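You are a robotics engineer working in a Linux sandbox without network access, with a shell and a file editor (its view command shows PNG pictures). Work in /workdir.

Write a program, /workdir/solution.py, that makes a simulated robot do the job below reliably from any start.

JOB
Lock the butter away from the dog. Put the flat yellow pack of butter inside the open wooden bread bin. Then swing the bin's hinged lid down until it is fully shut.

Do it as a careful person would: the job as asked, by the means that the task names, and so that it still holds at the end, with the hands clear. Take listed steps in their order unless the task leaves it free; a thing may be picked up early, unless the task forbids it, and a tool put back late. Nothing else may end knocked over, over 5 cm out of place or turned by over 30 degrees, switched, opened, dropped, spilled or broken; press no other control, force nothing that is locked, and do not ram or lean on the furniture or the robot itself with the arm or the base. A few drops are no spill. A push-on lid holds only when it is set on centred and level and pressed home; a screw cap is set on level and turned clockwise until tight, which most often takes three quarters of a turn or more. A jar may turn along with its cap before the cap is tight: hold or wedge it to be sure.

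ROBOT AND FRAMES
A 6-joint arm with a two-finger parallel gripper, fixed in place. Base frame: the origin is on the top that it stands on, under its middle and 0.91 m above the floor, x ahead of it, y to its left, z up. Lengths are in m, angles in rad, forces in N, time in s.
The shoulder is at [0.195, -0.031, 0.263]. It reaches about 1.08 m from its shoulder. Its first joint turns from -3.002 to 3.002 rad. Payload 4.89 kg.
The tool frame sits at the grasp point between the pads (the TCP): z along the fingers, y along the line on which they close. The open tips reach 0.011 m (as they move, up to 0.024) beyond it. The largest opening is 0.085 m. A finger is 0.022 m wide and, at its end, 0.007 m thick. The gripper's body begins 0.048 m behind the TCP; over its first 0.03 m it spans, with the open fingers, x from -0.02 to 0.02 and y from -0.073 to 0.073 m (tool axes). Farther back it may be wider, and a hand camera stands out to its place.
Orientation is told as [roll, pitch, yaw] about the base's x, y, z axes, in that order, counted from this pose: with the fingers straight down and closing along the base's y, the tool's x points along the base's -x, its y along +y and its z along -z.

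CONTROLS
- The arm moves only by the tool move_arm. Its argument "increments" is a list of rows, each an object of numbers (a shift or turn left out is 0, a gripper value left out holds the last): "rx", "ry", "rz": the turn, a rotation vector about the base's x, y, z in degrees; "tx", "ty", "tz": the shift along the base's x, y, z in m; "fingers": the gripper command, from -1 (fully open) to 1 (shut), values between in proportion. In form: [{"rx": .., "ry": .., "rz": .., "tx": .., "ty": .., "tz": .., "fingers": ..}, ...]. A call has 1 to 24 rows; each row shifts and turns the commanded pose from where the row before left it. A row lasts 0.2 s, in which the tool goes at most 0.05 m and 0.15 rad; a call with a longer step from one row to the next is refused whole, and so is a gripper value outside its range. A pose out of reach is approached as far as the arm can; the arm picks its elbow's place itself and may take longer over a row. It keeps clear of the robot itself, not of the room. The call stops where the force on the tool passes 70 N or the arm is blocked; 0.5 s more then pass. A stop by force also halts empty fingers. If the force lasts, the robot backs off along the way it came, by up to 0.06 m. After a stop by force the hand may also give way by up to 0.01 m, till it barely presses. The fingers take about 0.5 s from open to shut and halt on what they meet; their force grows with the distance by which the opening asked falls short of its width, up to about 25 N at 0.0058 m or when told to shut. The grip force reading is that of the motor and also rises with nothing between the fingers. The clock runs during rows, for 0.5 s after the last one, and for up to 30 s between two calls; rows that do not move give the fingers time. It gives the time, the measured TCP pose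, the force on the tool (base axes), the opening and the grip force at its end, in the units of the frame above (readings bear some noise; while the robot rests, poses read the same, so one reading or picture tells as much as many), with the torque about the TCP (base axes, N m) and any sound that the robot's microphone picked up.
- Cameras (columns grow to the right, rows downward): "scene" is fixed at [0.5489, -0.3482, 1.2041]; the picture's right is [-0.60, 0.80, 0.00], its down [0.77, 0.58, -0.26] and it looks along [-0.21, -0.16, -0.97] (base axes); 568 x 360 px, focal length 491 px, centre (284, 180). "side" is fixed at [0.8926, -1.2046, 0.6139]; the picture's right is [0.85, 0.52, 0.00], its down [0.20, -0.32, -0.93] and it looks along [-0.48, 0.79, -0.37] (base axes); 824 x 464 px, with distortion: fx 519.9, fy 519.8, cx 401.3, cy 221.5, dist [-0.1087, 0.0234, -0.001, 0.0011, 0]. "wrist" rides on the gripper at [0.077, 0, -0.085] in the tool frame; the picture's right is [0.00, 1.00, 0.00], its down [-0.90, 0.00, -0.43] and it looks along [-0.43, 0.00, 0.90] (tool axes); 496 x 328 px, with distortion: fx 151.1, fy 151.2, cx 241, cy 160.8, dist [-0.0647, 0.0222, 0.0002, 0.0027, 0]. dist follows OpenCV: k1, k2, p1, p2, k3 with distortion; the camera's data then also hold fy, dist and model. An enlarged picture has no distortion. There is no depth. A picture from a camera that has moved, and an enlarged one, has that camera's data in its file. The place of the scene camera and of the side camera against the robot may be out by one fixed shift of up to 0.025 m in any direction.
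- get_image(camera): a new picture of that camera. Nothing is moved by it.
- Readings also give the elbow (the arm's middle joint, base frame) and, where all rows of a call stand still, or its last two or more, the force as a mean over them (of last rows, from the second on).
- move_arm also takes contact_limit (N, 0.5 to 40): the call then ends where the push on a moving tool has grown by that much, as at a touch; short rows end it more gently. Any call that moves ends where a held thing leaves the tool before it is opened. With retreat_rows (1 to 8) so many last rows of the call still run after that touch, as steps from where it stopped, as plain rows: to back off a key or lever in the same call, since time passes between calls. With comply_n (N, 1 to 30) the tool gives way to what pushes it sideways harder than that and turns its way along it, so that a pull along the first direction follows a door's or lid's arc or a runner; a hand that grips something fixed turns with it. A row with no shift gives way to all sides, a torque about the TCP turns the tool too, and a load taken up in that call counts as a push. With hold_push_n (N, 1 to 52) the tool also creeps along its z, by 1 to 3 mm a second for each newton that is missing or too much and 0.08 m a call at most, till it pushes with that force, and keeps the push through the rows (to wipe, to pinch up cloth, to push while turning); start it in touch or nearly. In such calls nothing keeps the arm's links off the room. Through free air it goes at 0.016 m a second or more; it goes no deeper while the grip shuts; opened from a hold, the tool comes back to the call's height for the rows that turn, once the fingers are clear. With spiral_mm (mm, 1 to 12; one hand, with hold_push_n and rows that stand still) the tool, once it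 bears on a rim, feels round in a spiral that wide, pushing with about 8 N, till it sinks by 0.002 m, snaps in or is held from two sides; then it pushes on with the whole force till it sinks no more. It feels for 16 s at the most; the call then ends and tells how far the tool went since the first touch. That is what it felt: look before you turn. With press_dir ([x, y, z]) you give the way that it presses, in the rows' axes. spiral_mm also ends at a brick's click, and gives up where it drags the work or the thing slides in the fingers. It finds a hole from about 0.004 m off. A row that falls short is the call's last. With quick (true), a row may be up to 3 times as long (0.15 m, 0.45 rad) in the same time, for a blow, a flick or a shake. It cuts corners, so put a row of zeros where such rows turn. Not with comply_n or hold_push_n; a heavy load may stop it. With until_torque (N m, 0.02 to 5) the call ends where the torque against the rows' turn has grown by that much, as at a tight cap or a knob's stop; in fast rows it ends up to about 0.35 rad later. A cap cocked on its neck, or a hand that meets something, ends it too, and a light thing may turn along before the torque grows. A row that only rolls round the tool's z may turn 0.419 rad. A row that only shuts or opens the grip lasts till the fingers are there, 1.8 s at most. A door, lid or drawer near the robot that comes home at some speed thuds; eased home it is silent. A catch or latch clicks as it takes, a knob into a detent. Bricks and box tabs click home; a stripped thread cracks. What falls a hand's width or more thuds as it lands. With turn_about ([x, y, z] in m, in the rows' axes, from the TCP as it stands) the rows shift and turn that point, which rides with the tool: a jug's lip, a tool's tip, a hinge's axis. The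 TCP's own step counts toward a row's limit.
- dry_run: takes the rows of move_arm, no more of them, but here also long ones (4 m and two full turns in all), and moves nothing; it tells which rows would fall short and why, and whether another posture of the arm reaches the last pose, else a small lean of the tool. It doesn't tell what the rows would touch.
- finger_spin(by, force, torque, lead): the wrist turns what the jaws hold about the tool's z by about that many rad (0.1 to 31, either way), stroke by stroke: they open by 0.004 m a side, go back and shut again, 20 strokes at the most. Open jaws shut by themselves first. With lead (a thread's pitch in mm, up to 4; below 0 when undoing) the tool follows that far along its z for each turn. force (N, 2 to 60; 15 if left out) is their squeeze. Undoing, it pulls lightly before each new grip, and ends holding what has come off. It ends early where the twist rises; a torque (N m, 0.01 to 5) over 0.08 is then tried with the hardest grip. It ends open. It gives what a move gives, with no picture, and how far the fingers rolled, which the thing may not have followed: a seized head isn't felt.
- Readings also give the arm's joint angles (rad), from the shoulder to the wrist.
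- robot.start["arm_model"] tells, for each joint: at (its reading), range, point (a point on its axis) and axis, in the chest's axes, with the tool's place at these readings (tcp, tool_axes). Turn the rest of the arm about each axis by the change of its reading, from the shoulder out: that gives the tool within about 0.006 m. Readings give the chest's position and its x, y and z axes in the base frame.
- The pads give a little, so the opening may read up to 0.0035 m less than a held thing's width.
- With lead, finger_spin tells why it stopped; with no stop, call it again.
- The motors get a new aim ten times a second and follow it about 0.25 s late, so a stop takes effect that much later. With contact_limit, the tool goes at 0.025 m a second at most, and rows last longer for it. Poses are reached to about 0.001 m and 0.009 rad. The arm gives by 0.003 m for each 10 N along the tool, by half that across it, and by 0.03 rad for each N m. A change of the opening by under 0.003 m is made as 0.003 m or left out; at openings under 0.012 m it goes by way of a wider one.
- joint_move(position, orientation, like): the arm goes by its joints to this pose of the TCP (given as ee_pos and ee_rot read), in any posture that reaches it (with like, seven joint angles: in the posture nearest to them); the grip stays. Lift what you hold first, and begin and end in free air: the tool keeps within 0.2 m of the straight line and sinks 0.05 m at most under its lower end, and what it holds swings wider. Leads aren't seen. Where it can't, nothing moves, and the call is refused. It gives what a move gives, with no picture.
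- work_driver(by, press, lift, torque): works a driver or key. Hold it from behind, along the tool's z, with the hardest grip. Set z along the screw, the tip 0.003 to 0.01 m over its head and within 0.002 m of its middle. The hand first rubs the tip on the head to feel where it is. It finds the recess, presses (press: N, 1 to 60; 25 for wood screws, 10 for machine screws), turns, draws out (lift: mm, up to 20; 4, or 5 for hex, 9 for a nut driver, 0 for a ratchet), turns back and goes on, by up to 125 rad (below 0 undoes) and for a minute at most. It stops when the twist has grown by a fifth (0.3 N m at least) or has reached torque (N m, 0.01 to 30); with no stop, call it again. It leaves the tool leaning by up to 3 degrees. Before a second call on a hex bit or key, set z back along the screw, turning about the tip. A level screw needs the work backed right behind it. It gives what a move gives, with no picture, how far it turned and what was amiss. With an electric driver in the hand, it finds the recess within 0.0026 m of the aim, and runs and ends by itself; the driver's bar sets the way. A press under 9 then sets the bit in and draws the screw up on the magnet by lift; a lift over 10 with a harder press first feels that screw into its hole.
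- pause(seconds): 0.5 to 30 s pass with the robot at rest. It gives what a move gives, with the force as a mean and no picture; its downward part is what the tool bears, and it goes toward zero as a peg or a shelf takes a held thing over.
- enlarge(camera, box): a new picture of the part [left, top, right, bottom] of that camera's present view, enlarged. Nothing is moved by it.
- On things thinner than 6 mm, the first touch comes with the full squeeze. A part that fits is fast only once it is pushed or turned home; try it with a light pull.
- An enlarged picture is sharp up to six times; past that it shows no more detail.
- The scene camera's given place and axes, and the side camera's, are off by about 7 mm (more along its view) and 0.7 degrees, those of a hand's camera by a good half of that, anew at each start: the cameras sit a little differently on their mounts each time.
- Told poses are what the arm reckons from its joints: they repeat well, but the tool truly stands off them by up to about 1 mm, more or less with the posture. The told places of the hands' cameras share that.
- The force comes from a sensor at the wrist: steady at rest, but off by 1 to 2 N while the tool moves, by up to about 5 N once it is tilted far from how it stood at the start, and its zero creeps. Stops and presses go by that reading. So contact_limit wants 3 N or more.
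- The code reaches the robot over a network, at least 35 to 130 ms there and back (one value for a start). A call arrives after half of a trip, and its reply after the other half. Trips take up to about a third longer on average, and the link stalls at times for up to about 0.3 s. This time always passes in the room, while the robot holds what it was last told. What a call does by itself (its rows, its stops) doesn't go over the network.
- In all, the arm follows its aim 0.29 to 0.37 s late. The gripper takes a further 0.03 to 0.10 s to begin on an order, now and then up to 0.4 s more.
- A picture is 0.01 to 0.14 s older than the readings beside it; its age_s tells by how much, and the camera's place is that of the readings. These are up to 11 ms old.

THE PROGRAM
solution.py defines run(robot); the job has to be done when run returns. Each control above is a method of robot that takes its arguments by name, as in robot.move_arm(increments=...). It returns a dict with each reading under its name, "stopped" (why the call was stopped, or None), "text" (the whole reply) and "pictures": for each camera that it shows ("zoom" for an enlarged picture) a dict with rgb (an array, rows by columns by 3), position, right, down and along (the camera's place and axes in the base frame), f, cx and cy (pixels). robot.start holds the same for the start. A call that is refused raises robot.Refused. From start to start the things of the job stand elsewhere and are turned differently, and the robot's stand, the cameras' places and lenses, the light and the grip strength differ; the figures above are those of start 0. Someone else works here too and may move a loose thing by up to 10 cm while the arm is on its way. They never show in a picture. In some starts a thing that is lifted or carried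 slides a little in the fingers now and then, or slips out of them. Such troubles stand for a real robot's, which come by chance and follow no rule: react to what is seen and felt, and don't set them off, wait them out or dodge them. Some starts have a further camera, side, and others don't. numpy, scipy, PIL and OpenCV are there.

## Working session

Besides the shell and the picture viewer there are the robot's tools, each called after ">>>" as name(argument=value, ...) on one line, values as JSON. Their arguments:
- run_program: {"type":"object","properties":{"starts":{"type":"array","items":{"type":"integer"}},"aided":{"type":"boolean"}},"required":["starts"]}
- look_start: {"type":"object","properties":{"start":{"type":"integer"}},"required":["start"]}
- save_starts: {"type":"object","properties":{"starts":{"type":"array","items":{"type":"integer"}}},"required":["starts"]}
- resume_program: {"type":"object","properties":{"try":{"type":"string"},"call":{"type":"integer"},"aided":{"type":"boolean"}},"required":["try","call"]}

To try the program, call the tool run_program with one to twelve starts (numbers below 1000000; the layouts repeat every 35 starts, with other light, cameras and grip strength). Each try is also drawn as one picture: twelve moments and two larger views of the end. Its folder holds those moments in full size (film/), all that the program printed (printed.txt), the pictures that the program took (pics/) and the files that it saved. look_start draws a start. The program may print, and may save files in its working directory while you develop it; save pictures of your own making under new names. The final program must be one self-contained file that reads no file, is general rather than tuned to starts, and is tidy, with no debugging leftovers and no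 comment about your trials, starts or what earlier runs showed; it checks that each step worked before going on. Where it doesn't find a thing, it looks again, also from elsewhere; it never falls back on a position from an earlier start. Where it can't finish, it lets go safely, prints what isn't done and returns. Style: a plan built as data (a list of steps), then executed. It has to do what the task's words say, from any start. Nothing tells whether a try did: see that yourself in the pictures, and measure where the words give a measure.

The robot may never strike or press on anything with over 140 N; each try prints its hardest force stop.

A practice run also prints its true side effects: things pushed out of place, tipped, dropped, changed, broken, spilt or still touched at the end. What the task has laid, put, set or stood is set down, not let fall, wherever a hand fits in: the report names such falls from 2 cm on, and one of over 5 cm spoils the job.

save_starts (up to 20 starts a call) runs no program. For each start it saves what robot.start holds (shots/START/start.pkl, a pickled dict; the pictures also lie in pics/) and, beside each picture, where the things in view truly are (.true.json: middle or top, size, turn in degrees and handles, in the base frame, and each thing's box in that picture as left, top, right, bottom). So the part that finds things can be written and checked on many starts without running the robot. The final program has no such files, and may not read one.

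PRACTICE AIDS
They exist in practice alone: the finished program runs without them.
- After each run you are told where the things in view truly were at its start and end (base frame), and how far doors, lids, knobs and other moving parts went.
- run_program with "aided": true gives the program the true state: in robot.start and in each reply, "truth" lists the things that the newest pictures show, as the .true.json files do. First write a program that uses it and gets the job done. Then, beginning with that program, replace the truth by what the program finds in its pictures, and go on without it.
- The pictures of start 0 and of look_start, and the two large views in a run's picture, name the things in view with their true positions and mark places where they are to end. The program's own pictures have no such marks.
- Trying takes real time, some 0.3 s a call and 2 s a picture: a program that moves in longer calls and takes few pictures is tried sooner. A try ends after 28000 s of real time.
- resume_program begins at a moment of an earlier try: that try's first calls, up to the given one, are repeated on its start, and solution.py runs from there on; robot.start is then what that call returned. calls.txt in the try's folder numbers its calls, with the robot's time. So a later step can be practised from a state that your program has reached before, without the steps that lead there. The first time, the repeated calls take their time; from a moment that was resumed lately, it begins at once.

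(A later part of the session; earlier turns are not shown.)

>>> run_program(starts=[1,3,4,7,8,12,26,34], aided=true)

```text
start 1: the program ran to its end; ended at 87 s after 57 calls; force stops 0; side effects: none; picture: runs/011_start1/film.png
truly, at the start (base frame, m): salted butter box middle [0.299, -0.48, 0.023], turned -8.0 degrees; bread bin inside top [0.63, -0.643, 0.012], turned -45.0 degrees; bread bin lid middle [0.689, -0.583, 0.253], turned to 80.0 degrees (shut 0.0, open 88.0)
truly, at the end (base frame, m): salted butter box middle [0.614, -0.63, 0.047], turned -44.0 degrees; bread bin inside top [0.63, -0.643, 0.012], turned -45.0 degrees; bread bin lid middle [0.628, -0.644, 0.138], turned to -0.0 degrees (shut 0.0, open 88.0); spray trigger middle [0.65, -0.311, 0.213], turned to -0.0 degrees (shut 0.0, open 22.0); bread bin middle [0.63, -0.643, 0.065], turned -45.0 degrees; lavender stalk middle [0.732, -0.233, 0.314], turned -46.0 degrees; slice of bread middle [0.576, -0.591, 0.018]; kitchen spray bottle middle [0.674, -0.334, 0.134], turned -45.0 degrees; succulent tray middle [0.798, -0.324, 0.239], turned -45.0 degrees; red ribbon bow middle [0.678, -0.22, 0.235], turned -45.0 degrees
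truly, parts that move: bread bin lid turns from 0 (shut) to 88 (open) degrees: 80 at the start, -0 to 80 on the way, -0 at the end; spray trigger turns from 0 (shut) to 22 (open) degrees: -0 at the start, -0 to -0 on the way, -0 at the end; soap plunger slides from 0 (shut) to 14 (open) mm: -0 at the start, -0 to -0 on the way, -0 at the end

start 3: the program crashed; ended at 21 s after 16 calls; force stops 0; side effects: none; picture: runs/011_start3/film.png
truly, at the start (base frame, m): salted butter box middle [0.195, -0.315, 0.023], turned 38.0 degrees; bread bin inside top [0.665, -0.608, 0.012], turned -45.0 degrees; bread bin lid middle [0.725, -0.548, 0.253], turned to 80.0 degrees (shut 0.0, open 88.0); lavender stalk middle [0.768, -0.197, 0.314], turned -46.0 degrees; short lavender stalk middle [0.788, -0.159, 0.297], turned -45.0 degrees; extractor wall switch middle [0.425, 0.113, 0.174], turned to -9.0 degrees (shut -9.0, open 9.0); black paint brush middle [0.802, -0.166, 0.301], turned -48.0 degrees; red ribbon bow middle [0.714, -0.184, 0.235], turned -45.0 degrees; white brush pot middle [0.785, -0.176, 0.263], turned -45.0 degrees; spray trigger middle [0.686, -0.275, 0.213], turned to -0.0 degrees (shut 0.0, open 22.0)
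truly, at the end (base frame, m): salted butter box middle [0.192, -0.312, 0.023], turned 38.0 degrees; bread bin inside top [0.665, -0.608, 0.012], turned -45.0 degrees; bread bin lid middle [0.725, -0.548, 0.253], turned to 80.0 degrees (shut 0.0, open 88.0); garden notebook middle [0.384, 0.005, 0.004], turned -37.0 degrees; bin liner roll middle [0.569, -0.25, 0.028], turned -77.0 degrees; pink measuring cup middle [0.53, -0.106, 0.024], turned -45.0 degrees; small white bowl middle [0.263, 0.119, 0.023], turned -45.0 degrees
truly, parts that move: bread bin lid turns from 0 (shut) to 88 (open) degrees: 80 at the start, 80 to 80 on the way, 80 at the end; extractor wall switch turns from -9 (shut) to 9 (open) degrees: -9 at the start, -9 to -9 on the way, -9 at the end; spray trigger turns from 0 (shut) to 22 (open) degrees: -0 at the start, -0 to -0 on the way, -0 at the end
Traceback (most recent call last):
  File "solution.py", line 523, in run
    job.carry()
    ~~~~~~~~~^^
  File "solution.py", line 477, in carry
    arm.go(raised(arm.tool, 0.07), speed=0.1)
    ~~~~~~^^^^^^^^^^^^^^^^^^^^^^^^^^^^^^^^^^^
  File "solution.py", line 353, in go
    raise Trouble(stopped)
<run_path>.Trouble: stopped in row 4: the held thing left the tool; the commanded pose is now the measured one

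start 4: the program ran to its end; ended at 80 s after 57 calls; force stops 0; side effects: none; picture: runs/011_start4/film.png
truly, at the start (base frame, m): salted butter box middle [0.177, -0.515, 0.023], turned -44.0 degrees; bread bin inside top [0.665, -0.679, 0.012], turned -45.0 degrees; bread bin lid middle [0.724, -0.619, 0.253], turned to 80.0 degrees (shut 0.0, open 88.0)
truly, at the end (base frame, m): salted butter box middle [0.655, -0.672, 0.047], turned -45.0 degrees; bread bin lid middle [0.663, -0.68, 0.138], turned to -0.0 degrees (shut 0.0, open 88.0); spray trigger middle [0.686, -0.346, 0.213], turned to -0.0 degrees (shut 0.0, open 22.0); bread bin middle [0.665, -0.679, 0.065], turned -45.0 degrees; lavender stalk middle [0.768, -0.268, 0.314], turned -46.0 degrees; slice of bread middle [0.611, -0.627, 0.018]; succulent tray middle [0.833, -0.359, 0.239], turned -45.0 degrees; kitchen spray bottle middle [0.709, -0.37, 0.134], turned -45.0 degrees; red ribbon bow middle [0.713, -0.255, 0.235], turned -45.0 degrees
truly, parts that move: bread bin lid turns from 0 (shut) to 88 (open) degrees: 80 at the start, -0 to 80 on the way, -0 at the end; spray trigger turns from 0 (shut) to 22 (open) degrees: -0 at the start, -0 to -0 on the way, -0 at the end; left cupboard right door turns from 0 (shut) to 100 (open) degrees: 0 at the start, 0 to 0 on the way, 0 at the end; soap plunger slides from 0 (shut) to 14 (open) mm: -0 at the start, -0 to -0 on the way, -0 at the end; window top drawer slides from 0 (shut) to 420 (open) mm: 0 at the start, 0 to 0 on the way, 0 at the end; window second drawer slides from 0 (shut) to 420 (open) mm: 0 at the start, 0 to 0 on the way, 0 at the end

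start 7: the program ran to its end; ended at 87 s after 57 calls; force stops 0; side effects: none; picture: runs/011_start7/film.png
truly, at the start (base frame, m): salted butter box middle [0.224, -0.422, 0.023], turned -66.0 degrees; bread bin inside top [0.594, -0.608, 0.012], turned -45.0 degrees; bread bin lid middle [0.654, -0.548, 0.253], turned to 80.0 degrees (shut 0.0, open 88.0)
truly, at the end (base frame, m): salted butter box middle [0.582, -0.6, 0.047], turned -44.0 degrees; bread bin lid middle [0.593, -0.609, 0.138], turned to -0.0 degrees (shut 0.0, open 88.0); spray trigger middle [0.615, -0.275, 0.213], turned to -0.0 degrees (shut 0.0, open 22.0); bread bin middle [0.594, -0.608, 0.065], turned -45.0 degrees; slice of bread middle [0.541, -0.556, 0.018]; lavender stalk middle [0.697, -0.197, 0.314], turned -46.0 degrees; succulent tray middle [0.762, -0.288, 0.239], turned -45.0 degrees; kitchen spray bottle middle [0.639, -0.299, 0.134], turned -45.0 degrees; red ribbon bow middle [0.643, -0.184, 0.235], turned -45.0 degrees
truly, parts that move: bread bin lid turns from 0 (shut) to 88 (open) degrees: 80 at the start, -0 to 80 on the way, -0 at the end; spray trigger turns from 0 (shut) to 22 (open) degrees: -0 at the start, -0 to -0 on the way, -0 at the end; left cupboard right door turns from 0 (shut) to 100 (open) degrees: 0 at the start, 0 to 0 on the way, 0 at the end; soap plunger slides from 0 (shut) to 14 (open) mm: -0 at the start, -0 to -0 on the way, -0 at the end; window top drawer slides from 0 (shut) to 420 (open) mm: 0 at the start, 0 to 0 on the way, 0 at the end; window second drawer slides from 0 (shut) to 420 (open) mm: 0 at the start, 0 to 0 on the way, 0 at the end

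start 8: the program crashed; ended at 5 s after 5 calls; force stops 0; side effects: none; picture: runs/011_start8/film.png
truly, at the start (base frame, m): salted butter box middle [0.304, 0.153, 0.023], turned -110.0 degrees; bread bin inside top [0.608, 0.594, 0.012], turned 45.0 degrees; bread bin lid middle [0.548, 0.654, 0.253], turned to 80.0 degrees (shut 0.0, open 88.0)
truly, at the end (base frame, m): salted butter box middle [0.304, 0.153, 0.023], turned -110.0 degrees; bread bin inside top [0.608, 0.594, 0.012], turned 45.0 degrees; bread bin lid middle [0.548, 0.654, 0.253], turned to 80.0 degrees (shut 0.0, open 88.0); spray trigger middle [0.275, 0.615, 0.213], turned to -0.0 degrees (shut 0.0, open 22.0); bread bin middle [0.608, 0.594, 0.065], turned 45.0 degrees; slice of bread middle [0.556, 0.54, 0.019]; lavender stalk middle [0.198, 0.697, 0.314], turned 44.0 degrees; kitchen spray bottle middle [0.299, 0.639, 0.134], turned 45.0 degrees
truly, parts that move: bread bin lid turns from 0 (shut) to 88 (open) degrees: 80 at the start, 80 to 80 on the way, 80 at the end; spray trigger turns from 0 (shut) to 22 (open) degrees: -0 at the start, -0 to -0 on the way, -0 at the end
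Traceback (most recent call last):
  File "solution.py", line 522, in run
    job.pick()
    ~~~~~~~~^^
  File "solution.py", line 455, in pick
    arm.go(*self.route(raised(grasp, height)))
                       ~~~~~~^^^^^^^^^^^^^^^
  File "solution.py", line 270, in raised
    return tool + [0, 0, height, 0, 0, 0]
           ~~~~~^~~~~~~~~~~~~~~~~~~~~~~~~
TypeError: unsupported operand type(s) for +: 'NoneType' and 'list'

start 12: the program crashed; ended at 26 s after 23 calls; force stops 1, the hardest at 84 N; side effects: bread bin is still touched; salted butter box is still touched; picture: runs/011_start12/film.png
truly, at the start (base frame, m): salted butter box middle [0.421, -0.639, 0.023], turned 8.0 degrees; bread bin inside top [0.665, -0.608, 0.012], turned -45.0 degrees; bread bin lid middle [0.724, -0.548, 0.253], turned to 80.0 degrees (shut 0.0, open 88.0)
truly, at the end (base frame, m): salted butter box middle [0.636, -0.608, 0.138], turned -46.0 degrees; bread bin lid middle [0.754, -0.53, 0.252], turned to 79.3 degrees (shut 0.0, open 88.0); bread bin middle [0.688, -0.58, 0.065], turned -53.0 degrees; slice of bread middle [0.724, -0.63, 0.019]; slice of bread middle [0.641, -0.522, 0.019]; window top drawer middle [0.701, -0.698, -0.142], slid to 0.0 (shut 0.0, open 0.42); soap plunger middle [0.93, -0.513, 0.151], slid to -0.0 (shut 0.0, open 0.014); kitchen spray bottle middle [0.709, -0.299, 0.134], turned -45.0 degrees; hand soap bottle middle [0.933, -0.509, 0.063], turned -45.0 degrees; spray trigger middle [0.686, -0.275, 0.213], turned to -0.0 degrees (shut 0.0, open 22.0); bin liner roll middle [0.569, -0.25, 0.028], turned -77.0 degrees; succulent tray middle [0.833, -0.288, 0.239], turned -45.0 degrees; washing-up liquid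 bottle middle [1.028, -0.632, 0.112], turned -45.0 degrees; washing-up liquid cap middle [1.028, -0.632, 0.219], turned -45.0 degrees; plant food dropper bottle middle [0.912, -0.318, 0.265], turned -45.0 degrees; red ribbon bow middle [0.713, -0.185, 0.235], turned -45.0 degrees
truly, parts that move: bread bin lid turns from 0 (shut) to 88 (open) degrees: 80 at the start, 79.3 to 80 on the way, 79.3 at the end; spray trigger turns from 0 (shut) to 22 (open) degrees: -0 at the start, -0 to -0 on the way, -0 at the end; window top drawer slides from 0 (shut) to 420 (open) mm: 0 at the start, 0 to 0 on the way, 0 at the end; window second drawer slides from 0 (shut) to 420 (open) mm: 0 at the start, 0 to 0 on the way, 0 at the end; soap plunger slides from 0 (shut) to 14 (open) mm: -0 at the start, -0 to -0 on the way, -0 at the end
Traceback (most recent call last):
  File "solution.py", line 523, in run
    job.carry()
    ~~~~~~~~~^^
  File "solution.py", line 485, in carry
    arm.go(self.near_bin(-0.025, -0.025, 0.13, roll=0.06), self.near_bin(-0.012, -0.006, BREAD_TOP + self.hold + 0.03, roll=0.06), speed=0.06)
    ~~~~~~^^^^^^^^^^^^^^^^^^^^^^^^^^^^^^^^^^^^^^^^^^^^^^^^^^^^^^^^^^^^^^^^^^^^^^^^^^^^^^^^^^^^^^^^^^^^^^^^^^^^^^^^^^^^^^^^^^^^^^^^^^^^^^^^^^^^
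  File "solution.py", line 353, in go
    raise Trouble(stopped)
<run_path>.Trouble: stopped in row 10: the force on the tool passed its limit at 84 N (the readings are from after the stop); the commanded pose is now the measured one

start 26: the program ran to its end; ended at 76 s after 51 calls; force stops 0; side effects: none; picture: runs/011_start26/film.png
truly, at the start (base frame, m): salted butter box middle [0.344, -0.632, 0.023], turned 87.0 degrees; bread bin inside top [0.594, -0.608, 0.012], turned -45.0 degrees; bread bin lid middle [0.654, -0.548, 0.253], turned to 80.0 degrees (shut 0.0, open 88.0)
truly, at the end (base frame, m): salted butter box middle [0.581, -0.601, 0.047], turned 135.0 degrees; bread bin inside top [0.594, -0.608, 0.012], turned -45.0 degrees; bread bin lid middle [0.593, -0.609, 0.138], turned to -0.0 degrees (shut 0.0, open 88.0); spray trigger middle [0.615, -0.275, 0.213], turned to -0.0 degrees (shut 0.0, open 22.0); bread bin middle [0.594, -0.608, 0.065], turned -45.0 degrees; lavender stalk middle [0.697, -0.197, 0.314], turned -46.0 degrees; slice of bread middle [0.541, -0.556, 0.018]; kitchen spray bottle middle [0.639, -0.299, 0.134], turned -45.0 degrees; succulent tray middle [0.762, -0.288, 0.239], turned -45.0 degrees; red ribbon bow middle [0.643, -0.184, 0.235], turned -45.0 degrees
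truly, parts that move: bread bin lid turns from 0 (shut) to 88 (open) degrees: 80 at the start, -0 to 80 on the way, -0 at the end; spray trigger turns from 0 (shut) to 22 (open) degrees: -0 at the start, -0 to -0 on the way, -0 at the end; soap plunger slides from 0 (shut) to 14 (open) mm: -0 at the start, -0 to -0 on the way, -0 at the end

start 34: the program crashed; ended at 4 s after 5 calls; force stops 0; side effects: none; picture: runs/011_start34/film.png
truly, at the start (base frame, m): salted butter box middle [0.281, 0.153, 0.023], turned -53.0 degrees; bread bin inside top [0.643, 0.629, 0.012], turned 45.0 degrees; bread bin lid middle [0.584, 0.689, 0.253], turned to 80.0 degrees (shut 0.0, open 88.0)
truly, at the end (base frame, m): salted butter box middle [0.281, 0.153, 0.023], turned -53.0 degrees; bread bin inside top [0.643, 0.629, 0.012], turned 45.0 degrees; bread bin lid middle [0.584, 0.689, 0.253], turned to 80.0 degrees (shut 0.0, open 88.0); spray trigger middle [0.311, 0.65, 0.213], turned to -0.0 degrees (shut 0.0, open 22.0); bread bin middle [0.643, 0.629, 0.065], turned 45.0 degrees; slice of bread middle [0.591, 0.576, 0.019]; lavender stalk middle [0.233, 0.732, 0.314], turned 44.0 degrees
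truly, parts that move: bread bin lid turns from 0 (shut) to 88 (open) degrees: 80 at the start, 80 to 80 on the way, 80 at the end; spray trigger turns from 0 (shut) to 22 (open) degrees: -0 at the start, -0 to -0 on the way, -0 at the end
Traceback (most recent call last):
  File "solution.py", line 522, in run
    job.pick()
    ~~~~~~~~^^
  File "solution.py", line 455, in pick
    arm.go(*self.route(raised(grasp, height)))
                       ~~~~~~^^^^^^^^^^^^^^^
  File "solution.py", line 270, in raised
    return tool + [0, 0, height, 0, 0, 0]
           ~~~~~^~~~~~~~~~~~~~~~~~~~~~~~~
TypeError: unsupported operand type(s) for +: 'NoneType' and 'list'
```

```bash
cd /workdir/dev; cat p1_see.py
```

```text
"""Put the pack of butter into the bread bin, then swing the bin's lid shut.

The pack and the bin are found by fitting box models to their outlines: roughly in the fixed
cameras, closely in the hand's camera. The job itself is the list PLAN at the end of the file.
Lengths are in metres and angles in radians.
"""
import itertools
from dataclasses import dataclass, replace

import cv2
import numpy as np
from scipy.optimize import minimize
from scipy.spatial.transform import Rotation

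# ---------------------------------------------------------------------------------- the things

PACK_FLAT = (0.110, 0.065, 0.045)       # length, width and height as the pack lies
PACK_ON_SIDE = (0.110, 0.045, 0.065)
PACK_ON_END = (0.065, 0.045, 0.110)

# The bin's axes: u along the hinge, v from the front towards the hinge, z up.
BIN_HALF_U, BIN_HALF_V, BIN_RIM = 0.170, 0.110, 0.130
BOARD = 0.012                           # thickness of the walls, the floor and the lid
HINGE = np.array([0.0, BIN_HALF_V, 0.144])
LID_OPEN = np.radians(80)               # first guess; the angle is measured
BREAD_TOP = 0.025


def turn(axis, angle):
    return Rotation.from_euler(axis, angle).as_matrix()


def wrap(angle, period=2 * np.pi):
    return (angle + period / 2) % period - period / 2


@dataclass
class Box:
    centre: np.ndarray
    axes: np.ndarray
    half: np.ndarray

    def corners(self):
        signs = np.array(list(itertools.product((-1, 1), repeat=3)))
        return self.centre + (signs * self.half) @ self.axes.T

    def distance(self, points):
        """Distance of each point from the box, below zero inside it."""
        beyond = np.abs((points - self.centre) @ self.axes) - self.half
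        return np.linalg.norm(np.maximum(beyond, 0), axis=-1) + np.minimum(beyond.max(axis=-1), 0)


@dataclass
class Pack:
    x: float
    y: float
    yaw: float
    size: tuple = PACK_FLAT
    foot: float = 0.0

    STEPS = {"x": 0.01, "y": 0.01, "yaw": 0.2}

    @property
    def centre(self):
        return np.array([self.x, self.y, self.foot + self.size[2] / 2])

    def boxes(self):
        return [Box(self.centre, turn("z", self.yaw), np.array(self.size) / 2)]


@dataclass
class Bin:
    x: float
    y: float
    yaw: float
    lid: float = LID_OPEN

    STEPS = {"x": 0.02, "y": 0.02, "yaw": 0.1, "lid": 0.1}

    @property
    def axes(self):
        return turn("z", self.yaw)

    def point(self, u, v, z):
        return np.array([self.x, self.y, 0.0]) + self.axes @ [u, v, z]

    def local(self, point):
        return (point - np.array([self.x, self.y, 0.0])) @ self.axes

    def on_lid(self, u, radius, above, angle):
        """The point at `radius` from the hinge and `above` the outer face, the lid at `angle`."""
        return self.point(*(HINGE + turn("x", -angle) @ [u, -radius, above]))

    def boxes(self):
        body = Box(self.point(0, 0, BIN_RIM / 2), self.axes,
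                   np.array([BIN_HALF_U, BIN_HALF_V, BIN_RIM / 2]))
        angle = abs(self.lid)
        lid = Box(self.on_lid(0, BIN_HALF_V, -BOARD / 2, angle), self.axes @ turn("x", -angle),
                  np.array([BIN_HALF_U, BIN_HALF_V, BOARD / 2]))
        return [body, lid]


# -------------------------------------------------------------------------------------- seeing

# What the open hand covers in its own camera: an outline in units of the focal length.
HAND_OUTLINE = np.array([(-2.0, 1.3), (-1.0, 0.36), (-0.62, 0.27), (-0.48, 0.07), (-0.28, 0.07),
                         (-0.28, 0.56), (0.28, 0.56), (0.28, 0.07), (0.48, 0.07), (0.62, 0.27),
                         (1.0, 0.36), (2.0, 1.3)])


def chroma(rgb):
    """Per pixel: log of red over green, and of green over blue."""
    logs = np.log(cv2.GaussianBlur(rgb.astype(np.float32), (0, 0), 0.8) + 8)
    return logs[..., :2] - logs[..., 1:]


def colour_cast(picture):
    """The chroma that dull grey things have in this camera."""
    colours = chroma(picture["rgb"])
    dull = (np.abs(colours).max(axis=2) < 0.3) & (picture["rgb"][..., 1] < 150)
    return np.median(colours[dull], axis=0) if dull.any() else np.zeros(2)


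class View:
    """A picture without its distortion, and how far each pixel speaks for butter or for wood."""

    def __init__(self, picture, cast, from_hand=False):
        self.origin = np.array(picture["position"])
        self.axes = np.array([picture["right"], picture["down"], picture["along"]])
        self.focal = np.array([picture["f"], picture.get("fy", picture["f"])])
        self.middle = np.array([picture["cx"], picture["cy"]]) - 0.5
        rgb = np.ascontiguousarray(picture["rgb"])
        self.seen = np.ones(rgb.shape[:2], np.uint8)
        if "dist" in picture:
            matrix = np.eye(3)
            matrix[:2, :2], matrix[:2, 2] = np.diag(self.focal), self.middle
            rgb, self.seen = (cv2.undistort(image, matrix, np.array(picture["dist"], float))
                              for image in (rgb, self.seen))
        if from_hand:
            cv2.fillPoly(self.seen, [np.int32(HAND_OUTLINE * self.focal + self.middle)], 0)

        red, yellow = np.moveaxis(chroma(rgb) - cast, 2, 0)
        lemon = yellow - 1.3 * red
        butter = np.minimum.reduce([(yellow - 0.26) / 0.08, (lemon - 0.12) / 0.05, red / 0.04])
        wood = np.minimum((red + yellow - 0.30) / 0.10, (red - 0.10) / 0.05)
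        wood[rgb[..., 0] > 245] = np.maximum(wood[rgb[..., 0] > 245], 0.2)    # glare hides colour
        self.butter = np.float32(np.clip(butter, -1, 1) * self.seen)
        self.wood = np.float32(np.clip(wood, -1, 1) * self.seen * (butter < 0))

    def on_level(self, pixel, z):
        """Where the ray through a pixel meets the height z; None if it runs flat or upward."""
        ray = np.append((np.array(pixel) - self.middle) / self.focal, 1) @ self.axes
        if ray[2] > -0.1:
            return None
        return self.origin + ray * (z - self.origin[2]) / ray[2]

    def outline(self, boxes, near=0.02):
        """A mask, from 0 to 255, of the pixels that the boxes cover."""
        mask = np.zeros_like(self.seen)
        for box in boxes:
            points = (box.corners() - self.origin) @ self.axes.T
            front, behind = points[points[:, 2] >= near], points[points[:, 2] < near]
            if len(front) == 0:
                continue
            cuts = [a + (b - a) * (a[2] - near) / (a[2] - b[2]) for a in front for b in behind]
            points = np.vstack([front, *cuts])
            pixels = np.clip(points[:, :2] / points[:, 2:] * self.focal + self.middle, -2e4, 2e4)
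            cv2.fillConvexPoly(mask, cv2.convexHull(np.int32(pixels * 16)), 255, cv2.LINE_AA, 4)
        return mask

    def fit(self, thing, evidence, steps=None, rounds=250):
        """Shift and turn a model till its outline holds the most evidence: (score, model)."""
        steps = steps or thing.STEPS

        def varied(change):
            return replace(thing, **{name: getattr(thing, name) + step * amount
                                     for (name, step), amount in zip(steps.items(), change)})

        def cost(change):
            mask = self.outline(varied(change).boxes())
            x, y, w, h = cv2.boundingRect(mask)
            return -float((mask[y:y + h, x:x + w] * evidence[y:y + h, x:x + w]).sum()) / 255

        simplex = np.vstack([np.zeros(len(steps)), np.eye(len(steps))])
        best = minimize(cost, simplex[0], method="Nelder-Mead", options={
            "initial_simplex": simplex, "maxfev": rounds, "xatol": 0.01, "fatol": 0.5})
        return -best.fun, varied(best.x)

    def match(self, thing, evidence):
        """From 0 to 1: how well the evidence fills a model's outline and ends at its border."""
        mask = np.uint8(self.outline(thing.boxes()) > 127)
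        width = 2 * int(2 + 0.1 * np.sqrt(mask.sum())) + 1
        around = cv2.dilate(mask, np.ones((width, width), np.uint8)) > 0
        inside = (mask > 0) & (evidence != 0)
        if inside.sum() < max(40, 0.25 * mask.sum()):
            return 0.0
        return (inside & (evidence > 0)).sum() / (inside | (around & (evidence > 0))).sum()

    def patches(self, evidence, z, least_area, count):
        """The places at height z of the largest patches of evidence, given in square metres."""
        solid = cv2.morphologyEx(np.uint8(evidence > 0), cv2.MORPH_OPEN, np.ones((3, 3), np.uint8))
        _, _, stats, middles = cv2.connectedComponentsWithStats(solid)
        places = []
        for index in 1 + np.argsort(-stats[1:, cv2.CC_STAT_AREA]):
            place = self.on_level(middles[index], z)
            if place is not None and np.hypot(*place[:2]) < 1.3:
                scale = (place - self.origin) @ self.axes[2] / self.focal[0]
                if stats[index, cv2.CC_STAT_AREA] * scale ** 2 > least_area:
                    places.append(place)
        return places[:count]

    def find_bin(self, guess=None, least_match=0.55):
        """The bin, sought near a guess or else in the whole picture; None if nothing fits."""
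        if guess is None:
            starts = [Bin(*place[:2], yaw) for place in self.patches(self.wood, BIN_RIM, 0.015, 3)
                      for yaw in np.radians(np.arange(0, 360, 30))]
            steps = {"x": 0.04, "y": 0.04, "yaw": 0.2}
            fits = [self.fit(start, self.wood, steps, rounds=50) for start in starts]
            starts = [model for _, model in sorted(fits, key=lambda fit: -fit[0])[:4]]
        else:
            starts = [guess]
        fits = [self.fit(self.fit(start, self.wood)[1], self.wood) for start in starts]
        if not fits:
            return None
        model = max(fits, key=lambda fit: fit[0])[1]
        return model if self.match(model, self.wood) > least_match else None

    def find_pack(self, foot=0.0, least_match=0.4):
        """The pack, resting at the height `foot` on any of its faces; None if nothing fits."""
        found = []
        for place in self.patches(self.butter, foot + 0.035, 0.0015, 3):
            for size, favour in ((PACK_FLAT, 0.03), (PACK_ON_SIDE, 0.0), (PACK_ON_END, 0.0)):
                fits = [self.fit(Pack(*place[:2], yaw, size, foot), self.butter, rounds=40)
                        for yaw in np.radians([0, 45, 90, 135])]
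                model = self.fit(max(fits, key=lambda fit: fit[0])[1], self.butter)[1]
                found.append((self.match(model, self.butter) + favour, model))
        match, model = max(found, key=lambda fit: fit[0], default=(0.0, None))
        return model if match > least_match else None
```

```bash
cd /workdir/dev; cat p2_move.py; cat spy.py; cat p3_job.py
```

```text
# -------------------------------------------------------------------------------------- moving

FULLY_OPEN = 0.085
FINGERS_DOWN = np.diag([-1.0, 1.0, -1.0])       # the tool's axes at zero roll, pitch and yaw

# The open hand as balls in the tool's frame: x, y, z and radius.
HAND = np.array(
    [(x, side * y, z, 0.0) for x in (-0.012, 0.012) for side in (-1, 1)
     for y, z in ((0.051, 0.012), (0.055, -0.015))]
    + [(x, side * y, z, 0.0) for x in (-0.02, 0.0, 0.02) for side in (-1, 1)
       for y, z in ((0.066, -0.032), (0.073, -0.048), (0.073, -0.078))]
    + [(0.083, 0.0, -0.097, 0.022), (-0.035, 0.0, -0.09, 0.024)]
    + [(0.0, 0.0, z, 0.043) for z in np.arange(-0.09, -0.28, -0.03)])


class Trouble(Exception):
    """A step did not work."""


def pose(position, yaw, pitch=0.0, roll=0.0):
    """A pose of the tool: x, y, z, roll, pitch and yaw."""
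    return np.array([*position, roll, pitch, yaw], float)


def tool_axes(tool):
    return turn("xyz", tool[3:]) @ FINGERS_DOWN


def raised(tool, height):
    return tool + [0, 0, height, 0, 0, 0]


def at_height(tool, z):
    return raised(tool, z - tool[2])


def samples(path, shift=0.02, twist=0.1):
    """Evenly spaced poses along a path, its first pose left out."""
    poses = []
    for start, end in zip(path, path[1:]):
        change = end - start
        count = max(np.linalg.norm(change[:3]) / shift, np.abs(change[3:]).sum() / twist, 1)
        poses.extend(np.linspace(start, end, int(np.ceil(count - 1e-6)) + 1)[1:])
    return poses


def clearance(poses, boxes, balls=HAND):
    """The least gap between the boxes and the hand at any of the poses."""
    centres = np.array([tool[:3] + balls[:, :3] @ tool_axes(tool).T for tool in poses])
    return min((box.distance(centres) - balls[:, 3]).min() for box in boxes)


class Arm:
    """The robot's controls in terms of whole poses, with its latest readings."""

    def __init__(self, robot):
        self.robot = robot
        self.state = robot.start
        self.casts = {name: colour_cast(picture) for name, picture in robot.start["pictures"].items()}
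        model = robot.start["arm_model"]
        self.pivot = np.array(model["point"][0][:2])
        self.side_offset = np.dot(np.subtract(model["tcp"], model["point"][0]), model["axis"][1])

    @property
    def tool(self):
        """The measured pose, its yaw counted through as the wrist is wound."""
        joints = self.state["joint angles"]
        wound = joints[0] - joints[-1]
        roll, pitch, yaw = self.state["ee_rot"]
        return pose(self.state["ee_pos"], wound + wrap(yaw - wound), pitch, roll)

    @property
    def opening(self):
        return self.state["grip_width"]

    def heading(self, position):
        """The first joint's angle with the hand upright over a position."""
        x, y = position[:2] - self.pivot
        return np.arctan2(y, x) - np.arcsin(min(self.side_offset / np.hypot(x, y), 1.0))

    def unwound(self, tool):
        """The same pose, with the yaw that keeps the last joint within its range."""
        heading = self.heading(tool)
        return np.append(tool[:5], heading + wrap(tool[5] - heading))

    def rows(self, path, shift, twist):
        poses = [self.tool] + samples([self.tool, *map(self.unwound, path)], shift, twist)
        rows = []
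        for start, end in zip(poses, poses[1:]):
            twisted = Rotation.from_matrix(tool_axes(end) @ tool_axes(start).T).as_rotvec(degrees=True)
            values = map(float, [*(end - start)[:3], *twisted])
            rows.append(dict(zip(("tx", "ty", "tz", "rx", "ry", "rz"), values)))
        return rows

    def reaches(self, *path):
        reply = self.robot.dry_run(increments=self.rows(path, 0.2, 0.8))
        return "fall short" not in reply["text"]

    def move(self, *path, speed=0.2, **options):
        """Go through the poses; tells why the robot stopped early, or None."""
        rows = self.rows(path, 0.2 * speed, 0.14)
        for first in range(0, len(rows), 24):
            self.state = self.robot.move_arm(increments=rows[first:first + 24], **options)
            if self.state["stopped"]:
                return self.state["stopped"]
        if np.linalg.norm(self.tool[:3] - path[-1][:3]) > 0.01:
            return "the arm fell short of its goal"
        return None

    def go(self, *path, **options):
        stopped = self.move(*path, **options)
        if stopped:
            raise Trouble(stopped)

    def set_opening(self, width):
        fingers = float(np.clip(1 - 2 * width / FULLY_OPEN, -1, 1))
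        self.state = self.robot.move_arm(increments=[{"fingers": fingers}, {}, {}])

    def steady_force(self):
        self.state = self.robot.pause(seconds=0.5)
        return np.array(self.state["contact_force"])

    def view(self, camera, picture=None):
        picture = picture or self.robot.get_image(camera=camera)["pictures"][camera]
        return View(picture, self.casts[camera], from_hand=camera == "wrist")


import pickle, sys
TRUTH = {}
import builtins
def print(*a):
    with open("log.txt", "a") as f: builtins.print(*a, file=f)
    if not (isinstance(a[0], int) or str(a[0]).startswith(("  SEE", "grasp"))): builtins.print(*a)
def note(kind, m, view):
    ev = view.wood if kind == "bin" else view.butter
    if m is None: print("  SEE", kind, None); return
    t = TRUTH.get("bread bin inside" if kind == "bin" else "salted butter box")
    out = f"  SEE {kind} {m.x:.4f} {m.y:.4f} yaw {np.degrees(m.yaw):.1f} match {view.match(m, ev):.2f} " + (f"lid {np.degrees(m.lid):.1f}" if kind == "bin" else f"h {m.size[2]}")
    if t:
        c = t.get("centre", t.get("top")); e = turn("z", m.yaw).T @ [m.x - c[0], m.y - c[1], 0] * 1e3
        out += f" ERR {e[0]:.1f} {e[1]:.1f} {np.degrees(wrap(m.yaw - np.radians(t['yaw']), np.pi)):.1f}"
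    print(out)
class Spy:
    def __init__(s, robot):
        s.robot = robot; s.start = robot.start; s.Refused = robot.Refused; s.n = 0; s.state = robot.start; s.take(robot.start)
        for c, p in robot.start["pictures"].items(): pickle.dump((p, dict(TRUTH), {k: robot.start[k] for k in ("ee_pos", "ee_rot", "grip_width")}), open(f"v000_{c}.pkl", "wb"))
    def take(s, r):
        for t in r.get("truth", []): TRUTH[t["name"]] = t
    def __getattr__(s, name):
        def call(**kw):
            r = getattr(s.robot, name)(**kw); s.n += 1; s.take(r)
            who = sys._getframe(1)
            while who.f_code.co_name in ("move", "go", "view", "set_opening", "steady_force", "reaches"): who = who.f_back
            who = f"{who.f_code.co_name}:{who.f_lineno}"
            if "ee_pos" in r and name != "get_image":
                s.state = r; b = TRUTH.get("salted butter box"); extra = ""
                if b:
                    rel = (np.array(b["centre"]) - r["ee_pos"]) @ turn("xyz", r["ee_rot"]) @ FINGERS_DOWN
                    extra = f"B {b['centre']} {b['yaw']} tilt {b['tilt']}" + (f" rel {np.round(rel * 1e3).astype(int)}" if np.linalg.norm(rel) < 0.06 else "") + f" lid {TRUTH['bread bin lid']['now']}"
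                other = [l for l in r["text"].split("\n") if l.split(":")[0] not in ("t", "ee_pos", "ee_rot", "contact_force", "wrist_torque", "grip_width", "grip_force", "joint angles", "elbow", "chest position", "chest axes") and not l.startswith(("joints allow", "mean force"))]; other = [o.split(";")[0] for o in other]
                print(s.n, who, name[:5], len(kw.get("increments", [])), "t", r["t"], np.round(r["ee_pos"], 4).tolist(), "F", r["contact_force"], "w", r["grip_width"], extra, *other)
            elif name == "dry_run" and "short" in r["text"]: print(s.n, who, r["text"])
            for c, p in r.get("pictures", {}).items():
                pickle.dump((p, dict(TRUTH), {k: s.state[k] for k in ("ee_pos", "ee_rot", "grip_width")}), open(f"v{s.n:03d}_{c}.pkl", "wb")); print(s.n, who, "picture", c)
            return r
        return call


class Job:
    def __init__(self, robot):
        self.arm = Arm(robot)
        self.bin = self.pack = None

    def near_bin(self, u, v, z, pitch=0.0, roll=0.0):
        return pose(self.bin.point(u, v, z), self.bin.yaw, pitch, roll)

    def route(self, goal, via=()):
        here, goal = self.arm.tool, self.arm.unwound(goal)
        boxes = self.bin.boxes()
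        needed = min(0.04, clearance([here, goal], boxes) - 0.002)
        top = max(here[2], goal[2])
        routes = [[goal]] + [[at_height(here, z), at_height(goal, z), goal] for z in (top, 0.25, 0.42) if z >= top]
        for route in routes:
            if clearance(samples([here, *route]), boxes) >= needed:
                return route
        return routes[-1]

    def look_at_bin(self):
        goal = self.near_bin(-0.15, -0.05, 0.43, pitch=-0.3)
        self.arm.go(*self.route(goal))
        view = self.arm.view("wrist")
        self.bin = view.find_bin(self.bin, 0.8)
        note("bin", self.bin, view)
        return view

    def grasps(self):
        options = []
        for flip in (0, np.pi):
            tool = self.arm.unwound(pose([self.pack.x, self.pack.y, self.pack.foot + self.pack.size[2] - 0.019], self.pack.yaw + flip))
            gap = clearance(samples([raised(tool, 0.12), tool]), self.bin.boxes())
            wound = abs(tool[5] - self.arm.heading(tool))
            options.append((min(gap, 0.03) - 0.002 * wound, gap, tool))
        options.sort(key=lambda o: -o[0])
        for _, gap, tool in options:
            ok = self.arm.reaches(*self.route(raised(tool, 0.12)), tool)
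            print("grasp", np.round(tool, 3), round(gap, 3), ok)
            if ok:
                return tool

    def pick(self):
        arm = self.arm
        arm.set_opening(FULLY_OPEN)
        for height in (0.16, 0.07, 0.07, 0.07):
            grasp = self.grasps()
            arm.go(*self.route(raised(grasp, height)))
            view = arm.view("wrist")
            old, self.pack = self.pack, view.find_pack()
            note("pack", self.pack, view)
            if self.pack is None:
                self.pack = old
                arm.go(at_height(arm.tool, 0.3))
                view = arm.view("wrist")
                self.pack = view.find_pack()
                note("pack", self.pack, view)
            if height < 0.1 and np.linalg.norm(old.centre - self.pack.centre) < 0.01:
                break
        grasp = self.grasps()
        arm.go(raised(grasp, 0.045))
        arm.go(grasp, speed=0.025, contact_limit=6)
        view = arm.view("wrist"); note("pack", view.find_pack(), view)
        arm.set_opening(0)
        arm.view("wrist")
        self.hold = arm.tool[2]

    def carry(self):
        arm = self.arm
        arm.go(raised(arm.tool, 0.07), speed=0.1)
        arm.view("wrist")
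        z = BIN_RIM + self.hold + 0.03
        gate = self.near_bin(-0.29, -0.035, z)
        arm.go(*self.route(gate), speed=0.15)
        arm.view("wrist"); arm.view("scene")
        arm.go(self.near_bin(-0.04, -0.035, z, roll=0.06), speed=0.15)
        arm.view("wrist")
        arm.go(self.near_bin(-0.025, -0.025, 0.13, roll=0.06), self.near_bin(-0.012, -0.006, BREAD_TOP + self.hold + 0.03, roll=0.06), speed=0.06)
        arm.view("wrist")
        base = arm.steady_force()
        for _ in range(8):
            arm.move(raised(arm.tool, -0.0115), speed=0.0025, contact_limit=3)
            if arm.steady_force()[2] - base[2] > 1.8:
                break
        arm.set_opening(0.078)
        arm.go(self.near_bin(-0.012, -0.006, 0.085, roll=0.06), self.near_bin(-0.025, -0.025, 0.13, roll=0.06), self.near_bin(-0.04, -0.04, 0.19, roll=0.06), speed=0.1)
        view = arm.view("wrist"); note("pack", view.find_pack(BREAD_TOP), view)
        arm.go(self.near_bin(-0.12, -0.06, 0.25))

    def shut(self):
        arm = self.arm
        self.look_at_bin()
        arm.set_opening(0)
        def tip(radius, above, angle):
            tool = pose(self.bin.on_lid(-0.12, radius, above, angle), self.bin.yaw, -0.5, -0.25)
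            tool[:3] -= 0.02 * tool_axes(tool)[:, 2]
            return tool
        arm.go(tip(0.27, 0.04, self.bin.lid), tip(0.185, 0.04, self.bin.lid), speed=0.15)
        arm.go(*[tip(0.185, 0.01, a) for a in np.linspace(self.bin.lid, 0.06, 12)], speed=0.06)
        arm.move(tip(0.185, -0.005, 0), speed=0.005, contact_limit=5)
        arm.steady_force()
        arm.go(raised(arm.tool, 0.05))
        arm.set_opening(FULLY_OPEN)
        self.bin = replace(self.bin, lid=0.0)
        self.look_at_bin()


def run(robot):
    robot = Spy(robot)
    job = Job(robot)
    view = job.arm.view("scene", robot.start["pictures"]["scene"])
    job.bin, job.pack = view.find_bin(), view.find_pack()
    note("bin", job.bin, view); note("pack", job.pack, view)
    job.look_at_bin()
    job.pick()
    job.carry()
    job.shut()
```

```bash
cd /workdir; ls runs; for s in 8 34; do echo == $s; cut -c1-400 runs/011_start$s/log.txt | head -40; cat runs/011_start$s/printed.txt | head -30; done
```

```text
003_start0
004_start0
005_start0
006_start0
010_start2
011_start1
011_start12
011_start26
011_start3
011_start34
011_start4
011_start7
011_start8
== 8
  SEE bin 0.6083 0.5787 yaw 404.9 match 0.97 lid 80.4 ERR -10.6 -11.0 -0.1
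  SEE pack 0.2954 0.1336 yaw 70.0 match 0.91 h 0.045 ERR -21.2 1.4 -0.0
1 look_at_bin:430 move_ 9 t 3.1 [0.5373, 0.438, 0.4305] F [-0.5, 0.6, 0.6] w 0.0851 B [0.304, 0.153, 0.023] -110.0 tilt 0 lid 80.0
2 look_at_bin:431 picture wrist
  SEE bin 0.6072 0.5997 yaw 405.5 match 0.93 lid 78.6 ERR 3.5 4.6 0.5
3 pick:452 move_ 3 t 4.5 [0.5376, 0.4378, 0.4306] F [-0.7, 0.2, 0.9] w 0.0851 B [0.304, 0.153, 0.023] -110.0 tilt 0 lid 80.0
4 grasps:445 would fall short: row 4 (row 4: the arm would meet the robot's body; short by 0.056 m and 0.0 rad; no clear posture reaches the last pose from here; it does with the tool turned by [-0.087, -0.244, 0.0] rad about the base axes)
grasp [0.295 0.134 0.026 0.    0.    1.221] 0.325 False
5 grasps:445 would fall short: row 5 (row 5: the arm would meet the robot's body; short by 0.058 m and 0.0 rad; no clear posture reaches the last pose from here; it does with the tool turned by [0.087, 0.244, 0.0] rad about the base axes)
grasp [ 0.295  0.134  0.026  0.     0.    -1.92 ] 0.283 False
Traceback (most recent call last):
  File "solution.py", line 522, in run
    job.pick()
    ~~~~~~~~^^
  File "solution.py", line 455, in pick
    arm.go(*self.route(raised(grasp, height)))
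                       ~~~~~~^^^^^^^^^^^^^^^
  File "solution.py", line 270, in raised
    return tool + [0, 0, height, 0, 0, 0]
           ~~~~~^~~~~~~~~~~~~~~~~~~~~~~~~
TypeError: unsupported operand type(s) for +: 'NoneType' and 'list'
== 34
  SEE bin 0.6519 0.6160 yaw 45.5 match 0.98 lid 79.9 ERR -3.0 -15.4 0.5
  SEE pack 0.2947 0.1318 yaw 127.1 match 0.93 h 0.045 ERR -25.2 1.9 0.1
1 look_at_bin:430 move_ 8 t 2.9 [0.5819, 0.4741, 0.4301] F [0.7, -1.1, -0.4] w 0.085 B [0.281, 0.153, 0.023] -53.0 tilt 0 lid 80.0
2 look_at_bin:431 picture wrist
  SEE bin 0.6444 0.6323 yaw 45.2 match 0.93 lid 78.0 ERR 3.3 1.3 0.2
3 pick:452 move_ 3 t 4.3 [0.582, 0.474, 0.4305] F [0.9, -1.4, -0.3] w 0.085 B [0.281, 0.153, 0.023] -53.0 tilt 0 lid 80.0
4 grasps:445 would fall short: row 4 (row 4: the arm would meet the robot's body; short by 0.058 m and 0.0 rad; no clear posture reaches the last pose from here; it does with the tool turned by [-0.157, 0.209, 0.0] rad about the base axes)
grasp [ 0.295  0.132  0.026  0.     0.    -0.924] 0.356 False
5 grasps:445 would fall short: row 4 (row 4: the arm would meet the robot's body; short by 0.065 m and 0.0 rad; no clear posture reaches the last pose from here; it does with the tool turned by [0.157, -0.209, 0.0] rad about the base axes)
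grasp [0.295 0.132 0.026 0.    0.    2.218] 0.356 False
Traceback (most recent call last):
  File "solution.py", line 522, in run
    job.pick()
    ~~~~~~~~^^
  File "solution.py", line 455, in pick
    arm.go(*self.route(raised(grasp, height)))
                       ~~~~~~^^^^^^^^^^^^^^^
  File "solution.py", line 270, in raised
    return tool + [0, 0, height, 0, 0, 0]
           ~~~~~^~~~~~~~~~~~~~~~~~~~~~~~~
TypeError: unsupported operand type(s) for +: 'NoneType' and 'list'
```

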